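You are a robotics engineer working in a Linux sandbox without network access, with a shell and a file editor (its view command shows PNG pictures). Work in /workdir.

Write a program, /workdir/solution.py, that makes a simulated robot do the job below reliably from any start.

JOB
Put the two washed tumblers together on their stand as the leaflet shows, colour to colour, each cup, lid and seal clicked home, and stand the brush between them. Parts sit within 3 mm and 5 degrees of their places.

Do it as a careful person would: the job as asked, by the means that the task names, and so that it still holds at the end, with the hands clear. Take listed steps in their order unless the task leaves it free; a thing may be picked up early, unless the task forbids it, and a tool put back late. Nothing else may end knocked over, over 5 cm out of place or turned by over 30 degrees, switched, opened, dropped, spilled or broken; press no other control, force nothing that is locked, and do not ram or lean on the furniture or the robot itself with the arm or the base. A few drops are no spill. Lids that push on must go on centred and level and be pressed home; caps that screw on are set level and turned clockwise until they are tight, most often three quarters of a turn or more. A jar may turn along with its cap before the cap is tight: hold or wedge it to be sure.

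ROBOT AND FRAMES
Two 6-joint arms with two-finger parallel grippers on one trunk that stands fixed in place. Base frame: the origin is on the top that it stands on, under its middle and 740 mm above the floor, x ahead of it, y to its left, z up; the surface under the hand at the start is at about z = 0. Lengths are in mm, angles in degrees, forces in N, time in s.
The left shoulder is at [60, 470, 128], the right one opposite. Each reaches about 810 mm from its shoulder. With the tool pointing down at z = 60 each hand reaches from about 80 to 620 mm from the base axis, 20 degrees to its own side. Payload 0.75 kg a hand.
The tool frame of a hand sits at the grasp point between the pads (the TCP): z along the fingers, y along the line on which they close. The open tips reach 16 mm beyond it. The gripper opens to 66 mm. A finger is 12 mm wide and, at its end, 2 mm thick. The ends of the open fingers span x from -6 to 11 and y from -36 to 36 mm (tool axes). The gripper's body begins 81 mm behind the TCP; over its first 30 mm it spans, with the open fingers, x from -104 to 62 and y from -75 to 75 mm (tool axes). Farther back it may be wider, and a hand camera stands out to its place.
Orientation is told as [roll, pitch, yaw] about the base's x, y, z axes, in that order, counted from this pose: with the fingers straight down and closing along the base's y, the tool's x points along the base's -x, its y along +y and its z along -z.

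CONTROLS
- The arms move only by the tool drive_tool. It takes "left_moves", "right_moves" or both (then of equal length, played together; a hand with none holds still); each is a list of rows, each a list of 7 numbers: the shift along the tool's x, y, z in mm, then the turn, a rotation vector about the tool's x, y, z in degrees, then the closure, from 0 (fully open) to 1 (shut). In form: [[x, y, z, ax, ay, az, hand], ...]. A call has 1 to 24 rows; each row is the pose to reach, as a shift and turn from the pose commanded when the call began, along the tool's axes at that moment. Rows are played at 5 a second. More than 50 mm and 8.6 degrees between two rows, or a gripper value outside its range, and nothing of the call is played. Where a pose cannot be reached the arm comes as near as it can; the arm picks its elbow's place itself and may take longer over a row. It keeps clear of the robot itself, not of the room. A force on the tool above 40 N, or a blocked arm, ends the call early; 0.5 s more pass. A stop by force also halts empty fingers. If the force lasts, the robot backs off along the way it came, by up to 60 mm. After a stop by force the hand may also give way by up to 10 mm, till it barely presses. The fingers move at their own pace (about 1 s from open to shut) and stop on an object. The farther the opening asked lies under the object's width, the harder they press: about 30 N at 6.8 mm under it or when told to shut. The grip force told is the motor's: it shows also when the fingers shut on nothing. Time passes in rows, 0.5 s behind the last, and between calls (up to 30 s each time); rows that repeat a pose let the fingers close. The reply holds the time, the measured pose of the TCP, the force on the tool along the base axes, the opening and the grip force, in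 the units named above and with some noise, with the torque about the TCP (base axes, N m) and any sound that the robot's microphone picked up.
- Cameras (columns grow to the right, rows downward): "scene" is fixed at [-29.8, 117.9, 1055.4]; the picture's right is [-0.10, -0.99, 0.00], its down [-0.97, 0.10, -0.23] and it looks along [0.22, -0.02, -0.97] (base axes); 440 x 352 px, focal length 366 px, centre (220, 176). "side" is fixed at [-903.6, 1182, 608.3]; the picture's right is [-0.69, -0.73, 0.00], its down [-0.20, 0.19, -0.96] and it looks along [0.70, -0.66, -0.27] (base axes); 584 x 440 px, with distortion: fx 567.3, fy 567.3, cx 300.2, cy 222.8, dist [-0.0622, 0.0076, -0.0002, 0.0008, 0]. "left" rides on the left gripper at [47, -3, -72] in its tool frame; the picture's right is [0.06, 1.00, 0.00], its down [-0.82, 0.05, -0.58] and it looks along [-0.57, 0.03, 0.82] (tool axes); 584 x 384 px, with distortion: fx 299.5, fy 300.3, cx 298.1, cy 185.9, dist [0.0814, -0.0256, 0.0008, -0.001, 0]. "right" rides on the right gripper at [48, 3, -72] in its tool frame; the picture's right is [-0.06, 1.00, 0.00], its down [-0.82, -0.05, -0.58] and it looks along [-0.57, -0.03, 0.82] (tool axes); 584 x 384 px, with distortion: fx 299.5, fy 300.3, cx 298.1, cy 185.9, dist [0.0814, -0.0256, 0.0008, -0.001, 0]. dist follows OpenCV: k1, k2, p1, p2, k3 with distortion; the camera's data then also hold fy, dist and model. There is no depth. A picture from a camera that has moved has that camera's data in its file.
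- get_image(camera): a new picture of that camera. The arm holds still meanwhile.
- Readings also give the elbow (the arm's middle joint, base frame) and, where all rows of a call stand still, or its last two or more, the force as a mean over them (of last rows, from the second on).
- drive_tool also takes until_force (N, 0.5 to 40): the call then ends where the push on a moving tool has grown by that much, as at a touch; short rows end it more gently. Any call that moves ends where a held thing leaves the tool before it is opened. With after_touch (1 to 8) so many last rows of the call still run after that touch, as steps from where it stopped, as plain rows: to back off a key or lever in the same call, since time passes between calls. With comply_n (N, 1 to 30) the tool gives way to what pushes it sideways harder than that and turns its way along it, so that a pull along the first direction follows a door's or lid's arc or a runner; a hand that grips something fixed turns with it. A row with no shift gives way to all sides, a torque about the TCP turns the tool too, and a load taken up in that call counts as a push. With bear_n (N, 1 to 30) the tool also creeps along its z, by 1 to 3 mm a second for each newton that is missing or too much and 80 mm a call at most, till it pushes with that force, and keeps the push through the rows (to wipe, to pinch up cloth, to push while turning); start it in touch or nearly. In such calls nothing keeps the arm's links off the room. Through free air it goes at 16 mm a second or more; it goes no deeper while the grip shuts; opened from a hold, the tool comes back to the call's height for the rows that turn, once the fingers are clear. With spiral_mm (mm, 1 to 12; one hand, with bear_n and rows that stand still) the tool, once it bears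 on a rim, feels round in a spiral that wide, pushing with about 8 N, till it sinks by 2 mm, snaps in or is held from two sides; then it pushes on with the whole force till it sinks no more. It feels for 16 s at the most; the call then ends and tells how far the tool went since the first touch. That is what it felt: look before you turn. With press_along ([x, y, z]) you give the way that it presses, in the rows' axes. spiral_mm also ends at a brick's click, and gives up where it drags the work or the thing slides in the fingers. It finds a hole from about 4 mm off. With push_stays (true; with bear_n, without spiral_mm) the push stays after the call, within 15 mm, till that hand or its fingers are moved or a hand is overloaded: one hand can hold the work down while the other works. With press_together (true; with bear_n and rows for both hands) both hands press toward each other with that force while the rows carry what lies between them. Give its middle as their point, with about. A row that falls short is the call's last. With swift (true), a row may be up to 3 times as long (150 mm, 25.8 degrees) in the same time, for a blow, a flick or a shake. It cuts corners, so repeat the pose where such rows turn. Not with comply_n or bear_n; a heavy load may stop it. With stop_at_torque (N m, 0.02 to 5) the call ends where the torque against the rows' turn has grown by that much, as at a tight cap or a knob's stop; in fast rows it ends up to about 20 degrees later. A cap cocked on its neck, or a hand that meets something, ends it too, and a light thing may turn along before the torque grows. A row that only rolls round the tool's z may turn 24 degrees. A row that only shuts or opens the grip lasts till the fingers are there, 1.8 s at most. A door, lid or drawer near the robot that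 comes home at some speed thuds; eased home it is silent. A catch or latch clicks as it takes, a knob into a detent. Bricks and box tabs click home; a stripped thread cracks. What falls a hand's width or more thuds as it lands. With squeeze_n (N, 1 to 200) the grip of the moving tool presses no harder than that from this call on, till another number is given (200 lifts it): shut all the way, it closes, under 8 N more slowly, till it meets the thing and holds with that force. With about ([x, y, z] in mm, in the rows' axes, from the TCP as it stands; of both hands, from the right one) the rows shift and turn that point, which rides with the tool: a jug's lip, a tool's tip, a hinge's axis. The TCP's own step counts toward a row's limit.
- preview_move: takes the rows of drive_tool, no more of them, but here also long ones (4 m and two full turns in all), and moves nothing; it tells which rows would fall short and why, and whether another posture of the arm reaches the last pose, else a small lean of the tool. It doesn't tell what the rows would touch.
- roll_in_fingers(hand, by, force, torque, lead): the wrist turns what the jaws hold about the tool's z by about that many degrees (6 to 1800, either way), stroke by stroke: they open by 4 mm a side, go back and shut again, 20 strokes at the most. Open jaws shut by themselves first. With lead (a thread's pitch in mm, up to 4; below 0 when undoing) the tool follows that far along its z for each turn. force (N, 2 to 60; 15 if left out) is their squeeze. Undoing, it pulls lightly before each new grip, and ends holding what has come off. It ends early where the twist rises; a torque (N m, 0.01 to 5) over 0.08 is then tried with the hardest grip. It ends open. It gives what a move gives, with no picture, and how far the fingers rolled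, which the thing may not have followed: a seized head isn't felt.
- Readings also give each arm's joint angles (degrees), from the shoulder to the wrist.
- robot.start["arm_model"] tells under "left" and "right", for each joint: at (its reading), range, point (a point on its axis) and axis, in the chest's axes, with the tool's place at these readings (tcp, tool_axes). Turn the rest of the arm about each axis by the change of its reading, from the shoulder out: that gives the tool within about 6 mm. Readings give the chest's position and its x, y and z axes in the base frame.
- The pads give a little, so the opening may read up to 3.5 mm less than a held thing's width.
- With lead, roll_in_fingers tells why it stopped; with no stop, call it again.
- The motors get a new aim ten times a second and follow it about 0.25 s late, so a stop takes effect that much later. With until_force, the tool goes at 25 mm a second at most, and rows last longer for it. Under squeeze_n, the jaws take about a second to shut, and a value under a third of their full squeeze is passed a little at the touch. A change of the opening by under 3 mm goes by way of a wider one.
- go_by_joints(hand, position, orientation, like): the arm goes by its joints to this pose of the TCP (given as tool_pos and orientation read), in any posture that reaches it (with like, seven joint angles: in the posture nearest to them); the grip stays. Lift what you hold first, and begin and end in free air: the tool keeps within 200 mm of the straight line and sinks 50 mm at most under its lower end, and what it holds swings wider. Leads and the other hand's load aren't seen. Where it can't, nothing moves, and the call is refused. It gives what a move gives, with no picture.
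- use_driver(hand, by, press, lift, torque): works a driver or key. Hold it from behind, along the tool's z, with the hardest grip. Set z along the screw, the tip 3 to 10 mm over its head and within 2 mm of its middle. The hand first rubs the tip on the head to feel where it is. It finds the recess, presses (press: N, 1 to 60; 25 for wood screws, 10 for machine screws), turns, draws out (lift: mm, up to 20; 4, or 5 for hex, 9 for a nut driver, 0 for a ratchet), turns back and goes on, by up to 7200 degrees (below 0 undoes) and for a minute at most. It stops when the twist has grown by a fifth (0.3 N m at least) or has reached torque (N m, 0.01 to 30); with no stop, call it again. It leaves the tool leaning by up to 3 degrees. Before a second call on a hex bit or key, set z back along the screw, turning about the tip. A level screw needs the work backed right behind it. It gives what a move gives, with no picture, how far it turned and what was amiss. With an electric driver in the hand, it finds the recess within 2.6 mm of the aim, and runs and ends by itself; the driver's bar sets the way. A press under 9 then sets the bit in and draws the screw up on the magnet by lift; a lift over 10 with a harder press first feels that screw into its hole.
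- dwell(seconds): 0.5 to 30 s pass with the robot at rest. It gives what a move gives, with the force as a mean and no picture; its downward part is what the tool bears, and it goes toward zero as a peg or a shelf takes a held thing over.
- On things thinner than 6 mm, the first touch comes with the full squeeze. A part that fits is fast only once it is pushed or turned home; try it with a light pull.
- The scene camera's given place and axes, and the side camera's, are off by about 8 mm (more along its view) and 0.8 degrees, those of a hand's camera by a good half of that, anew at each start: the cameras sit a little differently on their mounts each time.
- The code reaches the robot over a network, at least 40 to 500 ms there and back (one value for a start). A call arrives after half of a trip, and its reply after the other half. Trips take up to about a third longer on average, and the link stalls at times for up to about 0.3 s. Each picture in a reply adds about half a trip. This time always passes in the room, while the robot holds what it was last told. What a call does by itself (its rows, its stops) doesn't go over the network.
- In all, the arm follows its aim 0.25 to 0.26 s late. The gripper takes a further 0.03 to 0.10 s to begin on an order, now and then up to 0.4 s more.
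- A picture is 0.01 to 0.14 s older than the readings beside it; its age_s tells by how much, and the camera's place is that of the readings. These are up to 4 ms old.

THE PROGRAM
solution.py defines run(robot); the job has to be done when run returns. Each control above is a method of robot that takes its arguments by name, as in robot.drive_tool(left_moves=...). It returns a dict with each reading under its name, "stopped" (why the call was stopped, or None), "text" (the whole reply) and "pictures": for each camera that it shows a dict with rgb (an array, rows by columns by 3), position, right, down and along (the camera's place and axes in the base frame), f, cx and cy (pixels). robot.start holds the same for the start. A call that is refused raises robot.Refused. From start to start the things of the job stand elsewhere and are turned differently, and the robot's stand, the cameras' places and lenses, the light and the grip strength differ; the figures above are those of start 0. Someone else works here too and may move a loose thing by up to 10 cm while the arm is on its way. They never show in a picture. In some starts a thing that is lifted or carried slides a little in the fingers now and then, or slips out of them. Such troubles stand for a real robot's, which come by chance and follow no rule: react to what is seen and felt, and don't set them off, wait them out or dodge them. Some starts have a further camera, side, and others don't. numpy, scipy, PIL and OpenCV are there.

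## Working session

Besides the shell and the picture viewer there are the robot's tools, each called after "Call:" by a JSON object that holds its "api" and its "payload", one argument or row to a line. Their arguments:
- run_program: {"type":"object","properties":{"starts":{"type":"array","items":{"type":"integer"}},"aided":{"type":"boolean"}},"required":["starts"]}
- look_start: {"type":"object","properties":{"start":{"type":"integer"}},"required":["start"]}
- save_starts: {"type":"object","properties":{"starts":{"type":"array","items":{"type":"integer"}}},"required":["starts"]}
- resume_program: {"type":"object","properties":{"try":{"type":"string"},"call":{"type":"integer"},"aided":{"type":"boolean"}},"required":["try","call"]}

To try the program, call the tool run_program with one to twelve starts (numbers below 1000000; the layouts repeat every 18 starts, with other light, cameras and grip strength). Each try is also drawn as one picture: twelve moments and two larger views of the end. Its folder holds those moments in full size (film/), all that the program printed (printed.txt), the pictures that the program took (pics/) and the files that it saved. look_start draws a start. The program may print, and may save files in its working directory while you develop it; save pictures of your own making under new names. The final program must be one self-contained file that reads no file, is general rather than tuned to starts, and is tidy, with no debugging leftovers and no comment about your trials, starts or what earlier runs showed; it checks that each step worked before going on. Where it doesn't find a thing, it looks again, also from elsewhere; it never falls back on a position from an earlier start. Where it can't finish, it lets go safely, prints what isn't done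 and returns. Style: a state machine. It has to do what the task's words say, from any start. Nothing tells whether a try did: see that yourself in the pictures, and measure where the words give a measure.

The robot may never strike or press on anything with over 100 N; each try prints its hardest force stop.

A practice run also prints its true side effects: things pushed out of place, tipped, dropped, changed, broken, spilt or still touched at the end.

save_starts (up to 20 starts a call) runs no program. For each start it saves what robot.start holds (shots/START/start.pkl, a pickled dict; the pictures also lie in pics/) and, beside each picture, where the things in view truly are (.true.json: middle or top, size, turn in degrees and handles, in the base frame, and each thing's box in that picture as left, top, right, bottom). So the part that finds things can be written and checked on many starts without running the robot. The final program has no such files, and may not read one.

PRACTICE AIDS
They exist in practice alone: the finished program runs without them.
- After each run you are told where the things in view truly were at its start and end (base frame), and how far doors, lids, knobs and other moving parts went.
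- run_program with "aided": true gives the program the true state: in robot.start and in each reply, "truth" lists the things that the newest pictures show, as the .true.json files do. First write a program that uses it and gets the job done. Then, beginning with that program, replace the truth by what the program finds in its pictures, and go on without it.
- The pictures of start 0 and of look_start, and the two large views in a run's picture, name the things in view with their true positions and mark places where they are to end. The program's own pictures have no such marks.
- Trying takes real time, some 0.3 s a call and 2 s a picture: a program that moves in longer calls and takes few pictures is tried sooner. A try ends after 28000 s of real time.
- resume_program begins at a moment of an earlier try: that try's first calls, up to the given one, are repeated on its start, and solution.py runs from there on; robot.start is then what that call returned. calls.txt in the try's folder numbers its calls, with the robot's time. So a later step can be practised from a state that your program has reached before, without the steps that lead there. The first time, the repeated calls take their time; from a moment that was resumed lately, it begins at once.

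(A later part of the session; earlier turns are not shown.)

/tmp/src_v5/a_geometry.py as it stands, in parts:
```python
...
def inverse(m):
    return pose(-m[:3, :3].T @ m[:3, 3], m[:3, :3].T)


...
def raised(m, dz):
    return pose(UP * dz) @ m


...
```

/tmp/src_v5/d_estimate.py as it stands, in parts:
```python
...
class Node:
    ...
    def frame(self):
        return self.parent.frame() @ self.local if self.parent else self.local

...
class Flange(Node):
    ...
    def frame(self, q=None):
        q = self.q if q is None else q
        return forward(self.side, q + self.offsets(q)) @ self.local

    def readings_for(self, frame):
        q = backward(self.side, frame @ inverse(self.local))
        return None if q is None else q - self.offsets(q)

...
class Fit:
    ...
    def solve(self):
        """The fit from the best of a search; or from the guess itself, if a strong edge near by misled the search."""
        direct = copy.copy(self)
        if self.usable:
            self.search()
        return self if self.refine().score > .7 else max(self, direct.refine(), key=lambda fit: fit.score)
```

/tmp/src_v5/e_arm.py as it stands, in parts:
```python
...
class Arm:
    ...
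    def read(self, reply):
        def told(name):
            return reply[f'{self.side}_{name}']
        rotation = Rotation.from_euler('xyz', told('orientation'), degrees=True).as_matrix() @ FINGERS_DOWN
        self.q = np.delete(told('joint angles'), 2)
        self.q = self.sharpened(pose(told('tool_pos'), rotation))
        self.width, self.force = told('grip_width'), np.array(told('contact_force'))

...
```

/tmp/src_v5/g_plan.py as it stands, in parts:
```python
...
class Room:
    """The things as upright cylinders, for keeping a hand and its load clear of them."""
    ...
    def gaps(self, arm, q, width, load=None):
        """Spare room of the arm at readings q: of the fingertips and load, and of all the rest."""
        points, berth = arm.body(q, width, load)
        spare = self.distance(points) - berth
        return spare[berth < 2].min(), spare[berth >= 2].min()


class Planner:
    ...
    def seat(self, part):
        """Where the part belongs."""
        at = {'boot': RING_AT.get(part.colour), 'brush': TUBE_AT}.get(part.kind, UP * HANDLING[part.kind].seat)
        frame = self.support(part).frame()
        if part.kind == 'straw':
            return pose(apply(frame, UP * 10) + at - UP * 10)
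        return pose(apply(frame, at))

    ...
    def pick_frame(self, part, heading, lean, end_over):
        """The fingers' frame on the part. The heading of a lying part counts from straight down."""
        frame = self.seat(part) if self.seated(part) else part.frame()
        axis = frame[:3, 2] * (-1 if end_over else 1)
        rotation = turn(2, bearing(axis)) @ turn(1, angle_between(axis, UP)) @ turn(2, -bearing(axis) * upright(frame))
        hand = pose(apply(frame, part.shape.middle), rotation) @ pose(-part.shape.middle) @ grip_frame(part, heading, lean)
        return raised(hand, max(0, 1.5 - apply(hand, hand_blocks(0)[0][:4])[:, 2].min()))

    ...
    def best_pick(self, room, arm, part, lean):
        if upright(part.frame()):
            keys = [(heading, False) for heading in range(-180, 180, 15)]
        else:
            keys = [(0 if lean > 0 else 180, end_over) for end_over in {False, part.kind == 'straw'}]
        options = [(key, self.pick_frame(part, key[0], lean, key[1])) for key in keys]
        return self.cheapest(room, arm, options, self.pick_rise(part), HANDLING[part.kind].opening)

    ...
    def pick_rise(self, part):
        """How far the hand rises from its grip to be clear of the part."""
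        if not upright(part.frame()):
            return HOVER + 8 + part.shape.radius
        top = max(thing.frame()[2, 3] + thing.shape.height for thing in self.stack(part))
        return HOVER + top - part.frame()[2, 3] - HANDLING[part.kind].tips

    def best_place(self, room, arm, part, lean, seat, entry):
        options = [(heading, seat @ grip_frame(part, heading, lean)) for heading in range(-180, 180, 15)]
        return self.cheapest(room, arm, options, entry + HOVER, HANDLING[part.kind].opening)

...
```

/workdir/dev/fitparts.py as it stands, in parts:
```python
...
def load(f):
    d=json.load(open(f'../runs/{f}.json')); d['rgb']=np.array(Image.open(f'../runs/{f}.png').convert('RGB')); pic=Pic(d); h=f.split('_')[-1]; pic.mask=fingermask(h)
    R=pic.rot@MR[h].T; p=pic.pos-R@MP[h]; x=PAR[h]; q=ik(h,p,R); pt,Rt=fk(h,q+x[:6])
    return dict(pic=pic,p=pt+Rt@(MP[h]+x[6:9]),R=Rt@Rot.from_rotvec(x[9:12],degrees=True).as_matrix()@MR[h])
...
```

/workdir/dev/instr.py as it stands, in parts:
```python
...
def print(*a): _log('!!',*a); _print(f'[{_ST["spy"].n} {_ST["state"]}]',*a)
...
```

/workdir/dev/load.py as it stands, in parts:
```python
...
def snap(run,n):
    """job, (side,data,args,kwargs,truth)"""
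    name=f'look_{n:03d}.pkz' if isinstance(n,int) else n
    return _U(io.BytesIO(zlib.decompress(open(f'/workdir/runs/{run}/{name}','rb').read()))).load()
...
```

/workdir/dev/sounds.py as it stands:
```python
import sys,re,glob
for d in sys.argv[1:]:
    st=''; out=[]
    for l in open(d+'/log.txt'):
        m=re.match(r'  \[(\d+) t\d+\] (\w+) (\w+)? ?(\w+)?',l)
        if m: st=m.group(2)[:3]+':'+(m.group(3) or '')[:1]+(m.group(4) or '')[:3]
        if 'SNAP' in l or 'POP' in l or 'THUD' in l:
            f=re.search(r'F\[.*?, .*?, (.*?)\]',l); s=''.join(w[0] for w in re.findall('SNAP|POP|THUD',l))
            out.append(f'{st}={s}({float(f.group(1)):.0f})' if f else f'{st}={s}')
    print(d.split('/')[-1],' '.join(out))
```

Call:
{"api": "run_program", "payload": {
  "starts": [33,39,16,36,40,41,42,43,44,45,46,47],
  "aided": true
}}

```text
start 33: the program ran to its end; ended at 597 s after 395 calls; force stops 0; side effects: none; picture: runs/024_start33/film.png
truly, at the start (base frame, mm): tumbler stand middle [341.0, -138.0, 29.0], turned 60.0 degrees; teal silicone boot middle [169.0, -291.0, 15.0], turned 122.0 degrees; teal straw middle [455.0, -513.0, 18.0], turned -58.0 degrees; orange silicone boot middle [248.0, 23.0, 15.0], turned -173.0 degrees; orange straw middle [408.0, -438.0, 18.0], turned -58.0 degrees; straw brush middle [447.0, -465.0, 19.0], turned -58.0 degrees; teal tumbler middle [408.0, 98.0, 53.0], turned -95.0 degrees; teal tumbler lid middle [254.0, 164.0, 11.0], turned 67.0 degrees; teal straw seal middle [479.0, 291.0, 10.0], turned 37.0 degrees; orange tumbler middle [416.0, 190.0, 53.0], turned -58.0 degrees; orange tumbler lid middle [436.0, -334.0, 11.0], turned -95.0 degrees; orange straw seal middle [242.0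, -333.0, 10.0], turned -63.0 degrees; leaflet middle [611.0, -153.0, 133.0], turned -85.0 degrees; straw rest middle [431.0, -475.0, 10.0], turned -58.0 degrees
truly, at the end (base frame, mm): tumbler stand middle [341.0, -138.0, 29.0], turned 60.0 degrees; teal silicone boot middle [319.0, -189.0, 27.0], turned 122.0 degrees; teal straw middle [320.0, -189.0, 106.0], turned 0.0 degrees; orange silicone boot middle [374.0, -91.0, 27.0], turned 171.0 degrees; orange straw middle [374.0, -92.0, 106.0], turned 61.0 degrees; straw brush middle [446.0, -464.0, 19.0], turned -59.0 degrees; teal tumbler middle [319.0, -189.0, 69.0], turned -110.0 degrees; teal tumbler lid middle [319.0, -189.0, 123.0], turned 37.0 degrees; teal straw seal middle [319.0, -189.0, 136.0], turned -53.0 degrees; orange tumbler middle [374.0, -91.0, 69.0], turned -77.0 degrees; orange tumbler lid middle [374.0, -91.0, 123.0], turned -81.0 degrees; orange straw seal middle [374.0, -91.0, 136.0], turned -33.0 degrees; straw rest middle [430.0, -475.0, 10.0], turned -59.0 degrees
[379 prepare] prepare (brush): no hand can take it to its place
[381 prepare] prepare (brush): no hand can take it to its place
[383 prepare] prepare (brush): no hand can take it to its place
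[385 prepare] prepare (brush): no hand can take it to its place
[387 prepare] prepare (brush): no hand can take it to its place
[389 prepare] prepare (brush): no hand can take it to its place
[393 finish] Not done: brush
[395 finish] cpu 88 clock 597.3 looks 102

start 39: the program ran to its end; ended at 739 s after 408 calls; force stops 0; side effects: none; picture: runs/024_start39/film.png
truly, at the start (base frame, mm): tumbler stand middle [366.0, -106.0, 29.0], turned -90.0 degrees; teal silicone boot middle [474.0, -108.0, 15.0], turned -2.0 degrees; teal straw middle [360.0, -507.0, 18.0], turned -78.0 degrees; orange silicone boot middle [270.0, 22.0, 15.0], turned -95.0 degrees; orange straw middle [341.0, -421.0, 18.0], turned -78.0 degrees; straw brush middle [369.0, -459.0, 19.0], turned -78.0 degrees; teal tumbler middle [453.0, 48.0, 53.0], turned -78.0 degrees; teal tumbler lid middle [229.0, 192.0, 11.0], turned -86.0 degrees; teal straw seal middle [355.0, 295.0, 10.0], turned -100.0 degrees; orange tumbler middle [479.0, 160.0, 53.0], turned 64.0 degrees; orange tumbler lid middle [443.0, -304.0, 11.0], turned -102.0 degrees; orange straw seal middle [285.0, -304.0, 10.0], turned -99.0 degrees; leaflet middle [627.0, -139.0, 133.0], turned -89.0 degrees; straw rest middle [351.0, -464.0, 10.0], turned -78.0 degrees
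truly, at the end (base frame, mm): tumbler stand middle [366.0, -105.0, 29.0], turned -90.0 degrees; teal silicone boot middle [361.0, -49.0, 27.0], turned -77.0 degrees; teal straw middle [361.0, -48.0, 106.0], turned -104.0 degrees; orange silicone boot middle [361.0, -161.0, 27.0], turned -124.0 degrees; orange straw middle [360.0, -161.0, 106.0], turned 91.0 degrees; straw brush middle [398.0, -106.0, 99.0], turned 9.0 degrees; teal tumbler middle [361.0, -49.0, 69.0], turned -93.0 degrees; teal tumbler lid middle [361.0, -49.0, 123.0], turned -86.0 degrees; teal straw seal middle [361.0, -49.0, 136.0], turned -131.0 degrees; orange tumbler middle [361.0, -161.0, 69.0], turned -12.0 degrees; orange tumbler lid middle [361.0, -161.0, 123.0], turned -87.0 degrees; orange straw seal middle [361.0, -161.0, 136.0], turned -87.0 degrees; straw rest middle [350.0, -464.0, 10.0], turned -78.0 degrees
[326 carry] carry (orange straw): stopped in row 17 (right hand): the held thing left the tool; the commanded pose is now the measured one
[406 finish] All parts are in their places.
[408 finish] cpu 81 clock 738.7 looks 98

start 16: the program ran to its end; ended at 670 s after 390 calls; force stops 0; side effects: none; picture: runs/024_start16/film.png
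truly, at the start (base frame, mm): tumbler stand middle [277.0, -12.0, 29.0], turned 141.0 degrees; teal silicone boot middle [458.0, 40.0, 15.0], turned 38.0 degrees; teal straw middle [225.0, -357.0, 18.0], turned -114.0 degrees; orange silicone boot middle [234.0, 155.0, 15.0], turned 160.0 degrees; orange straw middle [260.0, -276.0, 18.0], turned -114.0 degrees; straw brush middle [260.0, -324.0, 19.0], turned -114.0 degrees; teal tumbler middle [332.0, 192.0, 53.0], turned -33.0 degrees; teal tumbler lid middle [306.0, 357.0, 11.0], turned -97.0 degrees; teal straw seal middle [355.0, 441.0, 10.0], turned -112.0 degrees; orange tumbler middle [406.0, 289.0, 53.0], turned -93.0 degrees; orange tumbler lid middle [454.0, -145.0, 11.0], turned 31.0 degrees; orange straw seal middle [265.0, -159.0, 10.0], turned -94.0 degrees; leaflet middle [622.0, 111.0, 133.0], turned -88.0 degrees; straw rest middle [242.0, -317.0, 10.0], turned -114.0 degrees
truly, at the end (base frame, mm): tumbler stand middle [277.0, -12.0, 29.0], turned 141.0 degrees; teal silicone boot middle [324.0, -42.0, 27.0], turned 39.0 degrees; teal straw middle [324.0, -42.0, 106.0], turned -90.0 degrees; orange silicone boot middle [238.0, 27.0, 27.0], turned -155.0 degrees; orange straw middle [238.0, 28.0, 106.0], turned 121.0 degrees; straw brush middle [257.0, -35.0, 99.0], turned -78.0 degrees; teal tumbler middle [324.0, -42.0, 69.0], turned -48.0 degrees; teal tumbler lid middle [324.0, -42.0, 123.0], turned -127.0 degrees; teal straw seal middle [324.0, -42.0, 136.0], turned -164.0 degrees; orange tumbler middle [238.0, 27.0, 69.0], turned -138.0 degrees; orange tumbler lid middle [238.0, 27.0, 123.0], turned 46.0 degrees; orange straw seal middle [238.0, 27.0, 136.0], turned -48.0 degrees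; straw rest middle [242.0, -317.0, 10.0], turned -113.0 degrees
[388 finish] All parts are in their places.
[390 finish] cpu 84 clock 669.7 looks 94

start 36: the program ran to its end; ended at 665 s after 391 calls; force stops 0; side effects: none; picture: runs/024_start36/film.png
truly, at the start (base frame, mm): tumbler stand middle [353.0, 73.0, 29.0], turned -50.0 degrees; teal silicone boot middle [298.0, -89.0, 15.0], turned -76.0 degrees; teal straw middle [210.0, -365.0, 18.0], turned -122.0 degrees; orange silicone boot middle [132.0, 203.0, 15.0], turned -135.0 degrees; orange straw middle [257.0, -291.0, 18.0], turned -122.0 degrees; straw brush middle [250.0, -338.0, 19.0], turned -122.0 degrees; teal tumbler middle [428.0, 236.0, 53.0], turned -112.0 degrees; teal tumbler lid middle [247.0, 300.0, 11.0], turned -123.0 degrees; teal straw seal middle [336.0, 431.0, 10.0], turned -68.0 degrees; orange tumbler middle [494.0, 338.0, 53.0], turned 115.0 degrees; orange tumbler lid middle [430.0, -142.0, 11.0], turned -68.0 degrees; orange straw seal middle [354.0, -186.0, 10.0], turned -101.0 degrees; straw rest middle [233.0, -328.0, 10.0], turned -122.0 degrees
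truly, at the end (base frame, mm): tumbler stand middle [353.0, 73.0, 29.0], turned -50.0 degrees; teal silicone boot middle [313.0, 112.0, 27.0], turned -61.0 degrees; teal straw middle [313.0, 113.0, 106.0], turned -13.0 degrees; orange silicone boot middle [383.0, 26.0, 27.0], turned -120.0 degrees; orange straw middle [383.0, 27.0, 106.0], turned 164.0 degrees; straw brush middle [377.0, 94.0, 99.0], turned -64.0 degrees; teal tumbler middle [313.0, 112.0, 69.0], turned -141.0 degrees; teal tumbler lid middle [313.0, 112.0, 123.0], turned -138.0 degrees; teal straw seal middle [313.0, 112.0, 136.0], turned -114.0 degrees; orange tumbler middle [383.0, 26.0, 69.0], turned 69.0 degrees; orange tumbler lid middle [383.0, 26.0, 123.0], turned -53.0 degrees; orange straw seal middle [383.0, 26.0, 136.0], turned -85.0 degrees; straw rest middle [234.0, -327.0, 10.0], turned -122.0 degrees
[389 finish] All parts are in their places.
[391 finish] cpu 84 clock 664.7 looks 94

start 40: the program ran to its end; ended at 640 s after 405 calls; force stops 0; side effects: none; picture: runs/024_start40/film.png
truly, at the start (base frame, mm): tumbler stand middle [312.0, -128.0, 29.0], turned -24.0 degrees; teal silicone boot middle [125.0, -285.0, 15.0], turned 172.0 degrees; teal straw middle [315.0, -511.0, 18.0], turned -52.0 degrees; orange silicone boot middle [121.0, -192.0, 15.0], turned -33.0 degrees; orange straw middle [262.0, -441.0, 18.0], turned -52.0 degrees; straw brush middle [303.0, -464.0, 19.0], turned -52.0 degrees; teal tumbler middle [335.0, 38.0, 53.0], turned -85.0 degrees; teal tumbler lid middle [215.0, 151.0, 11.0], turned 11.0 degrees; teal straw seal middle [231.0, 287.0, 10.0], turned -108.0 degrees; orange tumbler middle [376.0, 184.0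, 53.0], turned -70.0 degrees; orange tumbler lid middle [385.0, -328.0, 11.0], turned -94.0 degrees; orange straw seal middle [262.0, -335.0, 10.0], turned -97.0 degrees; leaflet middle [558.0, -109.0, 133.0], turned -93.0 degrees; straw rest middle [288.0, -476.0, 10.0], turned -52.0 degrees
truly, at the end (base frame, mm): tumbler stand middle [312.0, -128.0, 29.0], turned -24.0 degrees; teal silicone boot middle [259.0, -111.0, 27.0], turned 142.0 degrees; teal straw middle [259.0, -110.0, 106.0], turned -89.0 degrees; orange silicone boot middle [361.0, -155.0, 27.0], turned -11.0 degrees; orange straw middle [361.0, -156.0, 106.0], turned 16.0 degrees; straw brush middle [325.0, -99.0, 99.0], turned -152.0 degrees; teal tumbler middle [259.0, -111.0, 69.0], turned -86.0 degrees; teal tumbler lid middle [259.0, -111.0, 123.0], turned -4.0 degrees; teal straw seal middle [259.0, -111.0, 136.0], turned -139.0 degrees; orange tumbler middle [361.0, -155.0, 69.0], turned -130.0 degrees; orange tumbler lid middle [361.0, -155.0, 123.0], turned -19.0 degrees; orange straw seal middle [361.0, -155.0, 136.0], turned -84.0 degrees; straw rest middle [287.0, -475.0, 10.0], turned -53.0 degrees
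[51 carry] carry (orange boot): stopped in row 2 (right hand): the held thing left the tool; the commanded pose is now the measured one
[403 finish] All parts are in their places.
[405 finish] cpu 90 clock 640.1 looks 103

start 41: the program ran to its end; ended at 674 s after 385 calls; force stops 0; side effects: none; picture: runs/024_start41/film.png
truly, at the start (base frame, mm): tumbler stand middle [352.0, -117.0, 29.0], turned 0.0 degrees; teal silicone boot middle [166.0, 22.0, 15.0], turned 12.0 degrees; teal straw middle [294.0, -454.0, 18.0], turned -120.0 degrees; orange silicone boot middle [200.0, 247.0, 15.0], turned -120.0 degrees; orange straw middle [338.0, -378.0, 18.0], turned -120.0 degrees; straw brush middle [333.0, -424.0, 19.0], turned -120.0 degrees; teal tumbler middle [309.0, 9.0, 53.0], turned -108.0 degrees; teal tumbler lid middle [393.0, 102.0, 11.0], turned 115.0 degrees; teal straw seal middle [304.0, 140.0, 10.0], turned 73.0 degrees; orange tumbler middle [495.0, 209.0, 53.0], turned -62.0 degrees; orange tumbler lid middle [413.0, -270.0, 11.0], turned -88.0 degrees; orange straw seal middle [270.0, -269.0, 10.0], turned -82.0 degrees; leaflet middle [587.0, -75.0, 133.0], turned -90.0 degrees; straw rest middle [316.0, -416.0, 10.0], turned -120.0 degrees
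truly, at the end (base frame, mm): tumbler stand middle [352.0, -116.0, 29.0], turned 0.0 degrees; teal silicone boot middle [296.0, -122.0, 27.0], turned -2.0 degrees; teal straw middle [297.0, -121.0, 106.0], turned -1.0 degrees; orange silicone boot middle [407.0, -122.0, 27.0], turned -14.0 degrees; orange straw middle [407.0, -122.0, 106.0], turned 30.0 degrees; straw brush middle [352.0, -84.0, 99.0], turned -22.0 degrees; teal tumbler middle [296.0, -122.0, 69.0], turned -108.0 degrees; teal tumbler lid middle [296.0, -122.0, 123.0], turned 115.0 degrees; teal straw seal middle [296.0, -122.0, 136.0], turned 58.0 degrees; orange tumbler middle [407.0, -122.0, 69.0], turned -46.0 degrees; orange tumbler lid middle [407.0, -122.0, 123.0], turned -88.0 degrees; orange straw seal middle [407.0, -122.0, 136.0], turned -82.0 degrees; straw rest middle [317.0, -414.0, 10.0], turned -121.0 degrees
[214 grasp] grasp (teal seal): the fingers did not close on it
[383 finish] All parts are in their places.
[385 finish] cpu 80 clock 673.4 looks 95

start 42: the program ran to its end; ended at 644 s after 403 calls; force stops 0; side effects: none; picture: runs/024_start42/film.png
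truly, at the start (base frame, mm): tumbler stand middle [282.0, -56.0, 29.0], turned 83.0 degrees; teal silicone boot middle [151.0, -254.0, 15.0], turned 86.0 degrees; teal straw middle [312.0, -445.0, 18.0], turned -59.0 degrees; orange silicone boot middle [96.0, 127.0, 15.0], turned 59.0 degrees; orange straw middle [266.0, -370.0, 18.0], turned -59.0 degrees; straw brush middle [305.0, -397.0, 19.0], turned -59.0 degrees; teal tumbler middle [285.0, 183.0, 53.0], turned -122.0 degrees; teal tumbler lid middle [155.0, 256.0, 11.0], turned -86.0 degrees; teal straw seal middle [188.0, 384.0, 10.0], turned 137.0 degrees; orange tumbler middle [315.0, 285.0, 53.0], turned -71.0 degrees; orange tumbler lid middle [319.0, -259.0, 11.0], turned -73.0 degrees; orange straw seal middle [234.0, -237.0, 10.0], turned -96.0 degrees; leaflet middle [487.0, 8.0, 133.0], turned -92.0 degrees; straw rest middle [289.0, -408.0, 10.0], turned -59.0 degrees
truly, at the end (base frame, mm): tumbler stand middle [282.0, -56.0, 29.0], turned 83.0 degrees; teal silicone boot middle [281.0, -112.0, 27.0], turned 115.0 degrees; teal straw middle [282.0, -112.0, 106.0], turned -90.0 degrees; orange silicone boot middle [294.0, -1.0, 27.0], turned 17.0 degrees; orange straw middle [295.0, 0.0, 106.0], turned -45.0 degrees; straw brush middle [252.0, -56.0, 99.0], turned -94.0 degrees; teal tumbler middle [281.0, -112.0, 69.0], turned -136.0 degrees; teal tumbler lid middle [281.0, -112.0, 123.0], turned -46.0 degrees; teal straw seal middle [281.0, -112.0, 136.0], turned -28.0 degrees; orange tumbler middle [294.0, -1.0, 69.0], turned -101.0 degrees; orange tumbler lid middle [294.0, -1.0, 123.0], turned -88.0 degrees; orange straw seal middle [294.0, -1.0, 136.0], turned -66.0 degrees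; straw rest middle [288.0, -407.0, 10.0], turned -60.0 degrees
[45 approach] approach (orange boot): it is not where it was
[150 carry] carry (teal lid): stopped in row 19 (left hand): the held thing left the tool; the commanded pose is now the measured one
[401 finish] All parts are in their places.
[403 finish] cpu 88 clock 643.6 looks 101

start 43: the program ran to its end; ended at 639 s after 383 calls; force stops 0; side effects: none; picture: runs/024_start43/film.png
truly, at the start (base frame, mm): tumbler stand middle [298.0, -117.0, 29.0], turned -93.0 degrees; teal silicone boot middle [148.0, -237.0, 15.0], turned 152.0 degrees; teal straw middle [332.0, -520.0, 18.0], turned -97.0 degrees; orange silicone boot middle [446.0, 235.0, 15.0], turned 136.0 degrees; orange straw middle [343.0, -433.0, 18.0], turned -97.0 degrees; straw brush middle [357.0, -478.0, 19.0], turned -97.0 degrees; teal tumbler middle [283.0, 70.0, 53.0], turned -86.0 degrees; teal tumbler lid middle [180.0, 50.0, 11.0], turned -116.0 degrees; teal straw seal middle [290.0, 229.0, 10.0], turned 38.0 degrees; orange tumbler middle [485.0, 120.0, 53.0], turned -87.0 degrees; orange tumbler lid middle [373.0, -330.0, 11.0], turned -98.0 degrees; orange straw seal middle [402.0, -246.0, 10.0], turned -81.0 degrees; leaflet middle [540.0, -148.0, 133.0], turned -92.0 degrees
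truly, at the end (base frame, mm): tumbler stand middle [299.0, -117.0, 29.0], turned -93.0 degrees; teal silicone boot middle [295.0, -60.0, 27.0], turned 136.0 degrees; teal straw middle [294.0, -59.0, 106.0], turned 120.0 degrees; orange silicone boot middle [289.0, -172.0, 27.0], turned -164.0 degrees; orange straw middle [289.0, -172.0, 106.0], turned 30.0 degrees; straw brush middle [331.0, -117.0, 99.0], turned 8.0 degrees; teal tumbler middle [295.0, -60.0, 69.0], turned -101.0 degrees; teal tumbler lid middle [295.0, -60.0, 123.0], turned -131.0 degrees; teal straw seal middle [295.0, -60.0, 136.0], turned 8.0 degrees; orange tumbler middle [289.0, -172.0, 69.0], turned -117.0 degrees; orange tumbler lid middle [289.0, -172.0, 123.0], turned -83.0 degrees; orange straw seal middle [289.0, -172.0, 136.0], turned 160.0 degrees; straw rest middle [337.0, -477.0, 10.0], turned -97.0 degrees; leaflet middle [540.0, -148.0, 133.0], turned -92.0 degrees
[381 finish] All parts are in their places.
[383 finish] cpu 82 clock 639.0 looks 95

start 44: the program ran to its end; ended at 742 s after 422 calls; force stops 0; side effects: none; picture: runs/024_start44/film.png
truly, at the start (base frame, mm): tumbler stand middle [377.0, -158.0, 29.0], turned -172.0 degrees; teal silicone boot middle [150.0, -266.0, 15.0], turned 137.0 degrees; teal straw middle [272.0, -455.0, 18.0], turned -104.0 degrees; orange silicone boot middle [62.0, 127.0, 15.0], turned -26.0 degrees; orange straw middle [293.0, -370.0, 18.0], turned -104.0 degrees; straw brush middle [301.0, -417.0, 19.0], turned -104.0 degrees; teal tumbler middle [449.0, 33.0, 53.0], turned -104.0 degrees; teal tumbler lid middle [285.0, 168.0, 11.0], turned -49.0 degrees; teal straw seal middle [321.0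, 284.0, 10.0], turned -110.0 degrees; orange tumbler middle [402.0, 136.0, 53.0], turned -31.0 degrees; orange tumbler lid middle [439.0, -284.0, 11.0], turned -103.0 degrees; orange straw seal middle [347.0, -266.0, 10.0], turned -56.0 degrees; leaflet middle [607.0, -104.0, 133.0], turned -87.0 degrees; straw rest middle [283.0, -413.0, 10.0], turned -104.0 degrees
truly, at the end (base frame, mm): tumbler stand middle [377.0, -157.0, 29.0], turned -172.0 degrees; teal silicone boot middle [433.0, -143.0, 27.0], turned 123.0 degrees; teal straw middle [433.0, -142.0, 106.0], turned -20.0 degrees; orange silicone boot middle [321.0, -160.0, 27.0], turned -146.0 degrees; orange straw middle [321.0, -161.0, 106.0], turned -71.0 degrees; straw brush middle [382.0, -189.0, 99.0], turned -20.0 degrees; teal tumbler middle [433.0, -143.0, 69.0], turned -104.0 degrees; teal tumbler lid middle [433.0, -143.0, 123.0], turned -79.0 degrees; teal straw seal middle [433.0, -143.0, 136.0], turned 162.0 degrees; orange tumbler middle [321.0, -160.0, 69.0], turned -47.0 degrees; orange tumbler lid middle [321.0, -160.0, 123.0], turned -102.0 degrees; orange straw seal middle [321.0, -160.0, 136.0], turned 21.0 degrees; straw rest middle [282.0, -413.0, 10.0], turned -104.0 degrees
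[420 finish] All parts are in their places.
[422 finish] cpu 85 clock 741.3 looks 106

start 45: the program ran to its end; ended at 748 s after 420 calls; force stops 0; side effects: none; picture: runs/024_start45/film.png
truly, at the start (base frame, mm): tumbler stand middle [363.0, -80.0, 29.0], turned -76.0 degrees; teal silicone boot middle [428.0, -518.0, 15.0], turned 137.0 degrees; teal straw middle [324.0, -442.0, 18.0], turned -81.0 degrees; orange silicone boot middle [177.0, -24.0, 15.0], turned -64.0 degrees; orange straw middle [311.0, -355.0, 18.0], turned -81.0 degrees; straw brush middle [336.0, -395.0, 19.0], turned -81.0 degrees; teal tumbler middle [445.0, 148.0, 53.0], turned -7.0 degrees; teal tumbler lid middle [253.0, 187.0, 11.0], turned 73.0 degrees; teal straw seal middle [360.0, 279.0, 10.0], turned -89.0 degrees; orange tumbler middle [458.0, 234.0, 53.0], turned -77.0 degrees; orange tumbler lid middle [455.0, -284.0, 11.0], turned -131.0 degrees; orange straw seal middle [361.0, -247.0, 10.0], turned -53.0 degrees; leaflet middle [611.0, -59.0, 133.0], turned -90.0 degrees; straw rest middle [318.0, -399.0, 10.0], turned -81.0 degrees
truly, at the end (base frame, mm): tumbler stand middle [364.0, -80.0, 29.0], turned -76.0 degrees; teal silicone boot middle [346.0, -27.0, 27.0], turned 169.0 degrees; teal straw middle [346.0, -26.0, 106.0], turned -104.0 degrees; orange silicone boot middle [372.0, -136.0, 27.0], turned -95.0 degrees; orange straw middle [372.0, -136.0, 106.0], turned -74.0 degrees; straw brush middle [395.0, -72.0, 99.0], turned -94.0 degrees; teal tumbler middle [346.0, -27.0, 69.0], turned -6.0 degrees; teal tumbler lid middle [346.0, -27.0, 123.0], turned 58.0 degrees; teal straw seal middle [346.0, -27.0, 136.0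], turned -118.0 degrees; orange tumbler middle [372.0, -136.0, 69.0], turned -107.0 degrees; orange tumbler lid middle [372.0, -136.0, 123.0], turned -55.0 degrees; orange straw seal middle [372.0, -136.0, 136.0], turned -37.0 degrees; straw rest middle [317.0, -400.0, 10.0], turned -81.0 degrees
[135 insert] insert (orange cup): it does not go in
[418 finish] All parts are in their places.
[420 finish] cpu 81 clock 748.2 looks 98

start 46: the program ran to its end; ended at 763 s after 396 calls; force stops 0; side effects: none; picture: runs/024_start46/film.png
truly, at the start (base frame, mm): tumbler stand middle [309.0, -110.0, 29.0], turned 36.0 degrees; teal silicone boot middle [148.0, -319.0, 15.0], turned 32.0 degrees; teal straw middle [345.0, -491.0, 18.0], turned -97.0 degrees; orange silicone boot middle [117.0, -147.0, 15.0], turned -133.0 degrees; orange straw middle [356.0, -403.0, 18.0], turned -97.0 degrees; straw brush middle [369.0, -448.0, 19.0], turned -97.0 degrees; teal tumbler middle [352.0, 47.0, 53.0], turned -110.0 degrees; teal tumbler lid middle [144.0, 159.0, 11.0], turned 152.0 degrees; teal straw seal middle [248.0, 232.0, 10.0], turned 147.0 degrees; orange tumbler middle [418.0, 186.0, 53.0], turned 167.0 degrees; orange tumbler lid middle [384.0, -272.0, 11.0], turned -71.0 degrees; orange straw seal middle [251.0, -321.0, 10.0], turned -145.0 degrees; leaflet middle [565.0, -122.0, 133.0], turned -92.0 degrees; straw rest middle [350.0, -447.0, 10.0], turned -97.0 degrees
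truly, at the end (base frame, mm): tumbler stand middle [310.0, -110.0, 29.0], turned 36.0 degrees; teal silicone boot middle [268.0, -147.0, 27.0], turned 32.0 degrees; teal straw middle [268.0, -146.0, 106.0], turned -2.0 degrees; orange silicone boot middle [359.0, -83.0, 27.0], turned -161.0 degrees; orange straw middle [358.0, -83.0, 106.0], turned 28.0 degrees; straw brush middle [292.0, -84.0, 99.0], turned -109.0 degrees; teal tumbler middle [268.0, -147.0, 69.0], turned -110.0 degrees; teal tumbler lid middle [268.0, -147.0, 123.0], turned 122.0 degrees; teal straw seal middle [268.0, -147.0, 136.0], turned -152.0 degrees; orange tumbler middle [359.0, -83.0, 69.0], turned 154.0 degrees; orange tumbler lid middle [359.0, -83.0, 123.0], turned -41.0 degrees; orange straw seal middle [359.0, -83.0, 136.0], turned -130.0 degrees; straw rest middle [350.0, -447.0, 10.0], turned -97.0 degrees
[394 finish] All parts are in their places.
[396 finish] cpu 82 clock 762.3 looks 103

start 47: the program ran to its end; ended at 605 s after 394 calls; force stops 0; side effects: none; picture: runs/024_start47/film.png
truly, at the start (base frame, mm): tumbler stand middle [390.0, -56.0, 29.0], turned 69.0 degrees; teal silicone boot middle [219.0, -62.0, 15.0], turned -12.0 degrees; teal straw middle [271.0, -447.0, 18.0], turned -92.0 degrees; orange silicone boot middle [236.0, -155.0, 15.0], turned 100.0 degrees; orange straw middle [274.0, -359.0, 18.0], turned -92.0 degrees; straw brush middle [292.0, -402.0, 19.0], turned -92.0 degrees; teal tumbler middle [351.0, 133.0, 53.0], turned -88.0 degrees; teal tumbler lid middle [203.0, 129.0, 11.0], turned -86.0 degrees; teal straw seal middle [256.0, 231.0, 10.0], turned -128.0 degrees; orange tumbler middle [465.0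, 226.0, 53.0], turned 156.0 degrees; orange tumbler lid middle [427.0, -231.0, 11.0], turned -111.0 degrees; orange straw seal middle [323.0, -271.0, 10.0], turned -84.0 degrees; leaflet middle [595.0, -59.0, 133.0], turned -91.0 degrees; straw rest middle [273.0, -403.0, 10.0], turned -92.0 degrees
truly, at the end (base frame, mm): tumbler stand middle [390.0, -56.0, 29.0], turned 69.0 degrees; teal silicone boot middle [376.0, -109.0, 27.0], turned -12.0 degrees; teal straw middle [376.0, -109.0, 106.0], turned -105.0 degrees; orange silicone boot middle [416.0, -6.0, 27.0], turned 84.0 degrees; orange straw middle [416.0, -5.0, 106.0], turned -75.0 degrees; straw brush middle [362.0, -44.0, 99.0], turned -110.0 degrees; teal tumbler middle [376.0, -109.0, 69.0], turned -102.0 degrees; teal tumbler lid middle [376.0, -109.0, 123.0], turned -116.0 degrees; teal straw seal middle [376.0, -109.0, 136.0], turned 127.0 degrees; orange tumbler middle [416.0, -6.0, 69.0], turned 125.0 degrees; orange tumbler lid middle [416.0, -6.0, 123.0], turned -97.0 degrees; orange straw seal middle [416.0, -6.0, 136.0], turned -70.0 degrees; straw rest middle [272.0, -403.0, 10.0], turned -92.0 degrees
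[392 finish] All parts are in their places.
[394 finish] cpu 80 clock 604.5 looks 95
```

```bash
cd /workdir; tail -50 runs/024_start33/log.txt; python dev/sounds.py runs/024_*
```

```text
!! prepare (brush): no hand can take it to its place
  [379 t573] recover brush 
  [379 t573] withdraw brush 
  [379 t573] choose brush 
  [379 t573] search brush 
    look 96 right 0.3s bru:100[-1,-7,-1]
  [381 t574] choose brush 
  [381 t574] prepare brush 
!! prepare (brush): no hand can take it to its place
  [381 t574] recover brush 
  [381 t574] withdraw brush 
  [381 t574] choose brush 
  [381 t574] search brush 
    look 97 right 0.3s bru:99[-1,-7,-1]
  [383 t576] choose brush 
  [383 t576] prepare brush 
!! prepare (brush): no hand can take it to its place
  [383 t576] recover brush 
  [383 t576] withdraw brush 
  [383 t576] choose brush 
  [383 t576] search brush 
    look 98 right 0.2s bru:97[-1,-7,-1]
  [385 t577] choose brush 
  [385 t577] prepare brush 
!! prepare (brush): no hand can take it to its place
  [385 t577] recover brush 
  [385 t577] withdraw brush 
  [385 t577] choose brush 
  [385 t577] search brush 
    look 99 right 0.2s bru:99[-1,-7,-1]
  [387 t578] choose brush 
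  [387 t578] prepare brush 
!! prepare (brush): no hand can take it to its place
  [387 t578] recover brush 
  [387 t578] withdraw brush 
  [387 t578] choose brush 
  [387 t578] search brush 
    look 100 right 0.2s bru:98[-1,-7,-1]
  [389 t580] choose brush 
  [389 t580] prepare brush 
!! prepare (brush): no hand can take it to its place
  [389 t580] recover brush 
  [389 t580] withdraw brush 
  [389 t580] choose brush 
  [389 t580] inspect brush 
    look 101 left 0.6s sta:76[2,-3,5] tboo:65[1,-4,0] oboo:78[2,-4,0] tcup:91[1,-4,0] ocup:92[2,-4,0] tlid:96[1,-4,0] olid:100[2,-4,0] tsea:96[1,-4,0] osea:97[2,-4,0] tstr:97[1,-4,0] ostr:79[2,-4,-1] bru:97[-1,-7,-1]
    look 102 right 0.6s sta:59[2,-3,5] tboo:87[1,-3,0] oboo:71[2,-4,0] tcup:86[1,-3,0] ocup:78[2,-4,0] tlid:54[1,-3,0] olid:100[2,-4,1] tsea:54[1,-3,0] osea:58[2,-4,0] tstr:89[1,-4,0] ostr:88[2,-4,0]
  [393 t590] finish brush 
!! Not done: brush
!! cpu 88 clock 597.3 looks 102
024_start16 ins:tcup=S(4) ins:ocup=S(5) ins:tlid=SP(13) gra:tcup=S(0) ins:olid=SP(7) gra:ocup=S(1) ins:tsea=S(6) ins:osea=S(5)
024_start33 ins:tcup=S(8) ins:ocup=S(1) ins:tlid=S(11) rel:tlid=P(0) gra:tcup=S(4) ins:olid=SP(12) gra:ocup=S(5) ins:tsea=SP(7) gra:tcup=S(7) ins:osea=SP(10) gra:ocup=S(7)
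024_start36 ins:tcup=S(10) ins:ocup=S(11) ins:tlid=SP(10) gra:tcup=S(4) ins:olid=SP(12) gra:ocup=S(4) ins:tsea=S(4) ins:osea=S(5)
024_start39 ins:tcup=S(8) ins:ocup=S(8) ins:tlid=SP(10) gra:tcup=S(2) ins:olid=SP(10) gra:ocup=S(10) ins:tsea=S(3) ins:osea=SP(12) gra:ocup=S(6) car:ostr=TT(1)
024_start40 ins:tcup=S(9) ins:ocup=S(11) ins:tlid=SP(9) gra:tcup=S(8) ins:olid=SP(13) gra:ocup=S(4) ins:tsea=S(6) ins:osea=S(1)
024_start41 ins:tcup=S(7) ins:ocup=S(6) ins:tlid=S(10) ins:olid=SP(6) gra:ocup=S(9) ins:tsea=S(6) ins:osea=S(3)
024_start42 ins:tcup=S(-2) ins:ocup=S(9) car:tlid=T(1) ins:tlid=S(8) ins:olid=SP(14) gra:ocup=S(6) ins:tsea=S(2) ins:osea=S(1)
024_start43 ins:tcup=S(7) ins:ocup=S(4) ins:tlid=S(14) ins:olid=SP(11) gra:ocup=S(9) ins:tsea=S(4) ins:osea=SP(11) gra:ocup=S(9)
024_start44 ins:tcup=S(6) ins:ocup=S(6) ins:tlid=SP(6) gra:tcup=S(6) ins:olid=S(11) ins:tsea=S(4) ins:osea=S(2)
024_start45 ins:tcup=S(5) ins:ocup=S(-2) ins:tlid=SP(7) tig:tcup=S(2) ins:olid=SP(15) gra:ocup=S(2) ins:tsea=S(4) ins:osea=S(2)
024_start46 ins:tcup=S(8) ins:ocup=S(10) ins:tlid=S(14) ins:olid=SP(9) gra:ocup=S(4) ins:tsea=S(2) ins:osea=S(5)
024_start47 ins:tcup=S(6) ins:ocup=S(6) ins:tlid=SP(7) gra:tcup=S(5) ins:olid=SP(8) gra:ocup=S(2) ins:tsea=S(4) ins:osea=S(3)
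```

View /workdir/runs/024_start33/film.png

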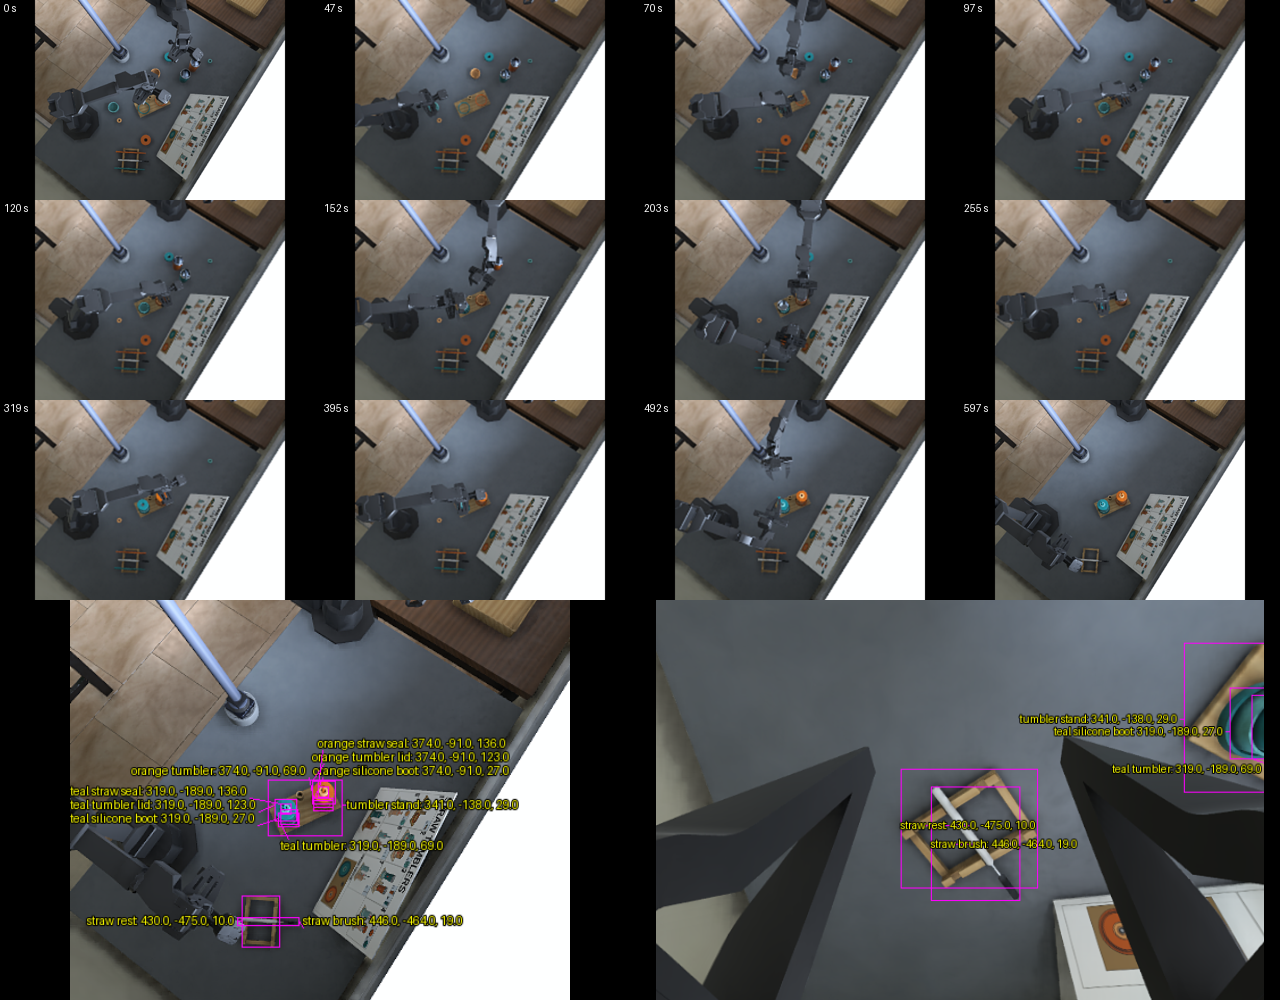

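```bash
cd /workdir && cat > /tmp/t.py <<'E'
exec(open('/workdir/dev/load.py').read())
job,_=snap('024_start33',100); pl=job.planner; sc=job.scene; part=sc.parts['brush','']
room=Room(sc,[part]); print(part.frame(), sc.leaflet.frame)
for arm in sc.arms.values():
  for lean in (-100,-90,-80,-70,-55,-40,-30,30,40,55,70,80,90,100,110):
    f=pl.pick_frame(part,0 if lean>0 else 180,lean,False)
    q=arm.solve(f); q0=arm.flange.readings_for(f@inverse(arm.fingers.local)); qh=arm.solve(raised(f,pl.pick_rise(part)))
    print(arm.side,lean,'pick',None if q0 is None else np.round(q0),'gaps',None if q is None else np.round(room.gaps(arm,q,28),1),qh is not None,pl.best_pick(room,arm,part,lean),'place',pl.best_place(room,arm,part,lean,pl.seat(part),45.8))
E
python /tmp/t.py
```

```text
[[  -0.01   -0.52    0.86  370.09]
 [  -0.      0.86    0.52 -516.05]
 [  -1.      0.     -0.01   19.41]
 [   0.      0.      0.      1.  ]] [[   1.     -0.07    0.    516.  ]
 [   0.07    1.      0.   -172.  ]
 [   0.      0.      1.      0.  ]
 [   0.      0.      0.      1.  ]]
left -100 pick None gaps None False (inf, None) place (np.float64(5.466451481747942), 150)
left -90 pick None gaps None False (inf, None) place (np.float64(5.111639502182501), 150)
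left -80 pick None gaps None False (inf, None) place (np.float64(4.839725254563085), 150)
left -70 pick None gaps None False (inf, None) place (np.float64(4.620667993656107), 150)
left -55 pick None gaps None False (inf, None) place (np.float64(4.435292536495668), 150)
left -40 pick None gaps None False (inf, None) place (np.float64(4.774784497048987), 135)
left -30 pick None gaps None False (inf, None) place (inf, None)
left 30 pick None gaps None False (inf, None) place (inf, None)
left 40 pick None gaps None False (inf, None) place (np.float64(1.888114138025652), -75)
left 55 pick None gaps None False (inf, None) place (np.float64(3.170632566340857), -75)
left 70 pick None gaps None False (inf, None) place (np.float64(4.73565282246278), -30)
left 80 pick None gaps None False (inf, None) place (np.float64(5.506317619812327), -30)
left 90 pick None gaps None False (inf, None) place (np.float64(6.220871668078601), -30)
left 100 pick None gaps None False (inf, None) place (np.float64(6.8833649972608715), -30)
left 110 pick None gaps None False (inf, None) place (np.float64(7.597260296745629), -30)
right -100 pick [  2.  20. 103.   8.  48. 152.] gaps [12.2 15.4] True (np.float64(5.429399640406711), (180, False)) place (np.float64(4.808754782375136), 165)
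right -90 pick [  4.  25.  94.   2.  61. 158.] gaps [12.9 -0.4] True (inf, None) place (np.float64(4.219931360020185), -180)
right -80 pick [  6.  31.  84.  -2.  74. 162.] gaps [ 12.1 -10.7] True (inf, None) place (np.float64(3.8654288540464217), -180)
right -70 pick [  8.  38.  74.  -6.  87. 164.] gaps [ 11.4 -23.7] True (inf, None) place (np.float64(3.7180918761503765), -180)
right -55 pick [ 10.  50.  56. -10. 106. 164.] gaps [ 10.9 -58.9] True (inf, None) place (np.float64(3.505614285292154), -180)
right -40 pick [ 12.  66.  32. -17. 129. 159.] gaps None False (inf, None) place (np.float64(3.3001610817542852), 165)
right -30 pick None gaps None False (inf, None) place (np.float64(3.1842344932468807), 165)
right 30 pick None gaps None False (inf, None) place (np.float64(2.3885945070218355), 30)
right 40 pick [ 12.  69.  28. -18. 130. -21.] gaps None False (inf, None) place (np.float64(3.072801550163917), 15)
right 55 pick [ 10.  52.  54. -11. 107. -16.] gaps [ 10.8 -67.5] True (inf, None) place (np.float64(3.9829926937471063), 0)
right 70 pick [  9.  39.  72.  -6.  87. -16.] gaps [ 11.4 -58.7] True (inf, None) place (np.float64(4.765182817201593), 0)
right 80 pick [  7.  32.  83.  -3.  74. -18.] gaps [ 12.  -46.1] True (inf, None) place (np.float64(5.281533393038718), -15)
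right 90 pick [  5.  26.  93.   2.  61. -21.] gaps [ 12.9 -28.6] True (inf, None) place (np.float64(5.78643442471343), -15)
right 100 pick [  3.  21. 102.   8.  48. -27.] gaps [ 12.2 -12.3] True (inf, None) place (np.float64(6.4308914816971985), -15)
right 110 pick [  0.  17. 110.  18.  36. -38.] gaps [11.5  5.2] True (np.float64(5.118059080598283), (0, False)) place (np.float64(7.455497640885934), -15)
```

```bash
cd /workdir && cat > dev/drops.py <<'E'
"""drops and outside moves seen in aided runs"""
import pickle,sys,re,numpy as np
for run in sys.argv[1:]:
    try: L=pickle.load(open(run+'/log.pkl','rb'))
    except Exception as e: continue
    txt=open(run+'/log.txt').read()
    st=[(int(m[1]),m[2],m[3].strip()) for m in re.finditer(r'\[(\d+) t\d+\] (\w+) ((?:teal |orange )?\w+)',txt)]
    def state(n): return [s for s in st if s[0]<n][-1][1:]
    N={'boot':'silicone boot','cup':'tumbler','lid':'tumbler lid','seal':'straw seal','straw':'straw'}
    def name(p): return 'straw brush' if p=='brush' else p.split()[0]+' '+N[p.split()[1]]
    def tr(r):
        t=r.get('truth'); 
        return {} if t is None else {x['name']:x for x in (t['things'] if isinstance(t,dict) else t)}
    for i,(n,k,kw,r) in enumerate(L):
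        if r.get('stopped') and 'left the tool' in r['stopped']:
            s,p=state(n); side='left' if 'left_moves' in kw else 'right'
            after=[tr(x[3])[name(p)] for x in L[i+1:i+30] if name(p) in tr(x[3])]
            print(run,'DROP',n,s,p,'hand',np.round(r[side+'_tool_pos']),'then',after and (after[0]['centre'],after[0]['tilt']))
    for m in re.finditer(r'!! (\w+) \((.*?)\): (it is not where it was)',txt): print(run,'MOVED',m[2])
E
python dev/drops.py runs/021_* runs/022_* runs/023_* runs/024_*
```

```text
runs/021_start6 DROP 94 carry teal cup hand [ 274. -224.  181.] then ([287.0, 183.0, 53.0], 0)
runs/021_start6 DROP 119 carry teal cup hand [313.  66. 161.] then ([230.0, 127.0, 28.0], 87)
runs/021_start8 DROP 82 carry teal cup hand [ 431. -150.  188.] then ([473.0, -2.0, 28.0], 87)
runs/022_start16 DROP 87 carry teal cup hand [310.   8. 170.] then ([207.0, 115.0, 28.0], 87)
runs/022_start16 MOVED teal cup
runs/023_start22 DROP 227 carry orange lid hand [ 360. -212.  198.] then ([388.0, -313.0, 11.0], 0)
runs/023_start22 MOVED brush
runs/023_start33 DROP 350 carry orange lid hand [377. -80. 161.] then ([450.0, -331.0, 11.0], 0)
runs/023_start33 MOVED teal cup
runs/023_start33 MOVED teal cup
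runs/023_start33 MOVED teal cup
runs/023_start33 MOVED teal cup
runs/023_start33 MOVED teal cup
runs/023_start33 MOVED teal cup
runs/023_start33 MOVED orange seal
runs/023_start33 MOVED orange seal
runs/023_start33 MOVED orange seal
runs/023_start35 DROP 56 carry orange boot hand [89. 60. 57.] then ([86.0, 52.0, 15.0], 0)
runs/023_start37 DROP 112 carry orange cup hand [330.  15. 219.] then ([425.0, 140.0, 53.0], 0)
runs/023_start37 DROP 153 carry teal lid hand [213. 172. 177.] then ([171.0, 204.0, 11.0], 0)
runs/023_start37 DROP 269 carry orange seal hand [352. -70. 200.] then ([351.0, -98.0, 10.0], 0)
runs/024_start39 DROP 326 carry orange straw hand [ 371. -182.  330.] then ([423.0, -280.0, 4.0], 90)
runs/024_start40 DROP 51 carry orange boot hand [ 119. -183.   68.] then ([121.0, -192.0, 15.0], 0)
runs/024_start42 DROP 150 carry teal lid hand [276.  21. 188.] then ([243.0, 181.0, 11.0], 0)
runs/024_start42 MOVED orange boot
```

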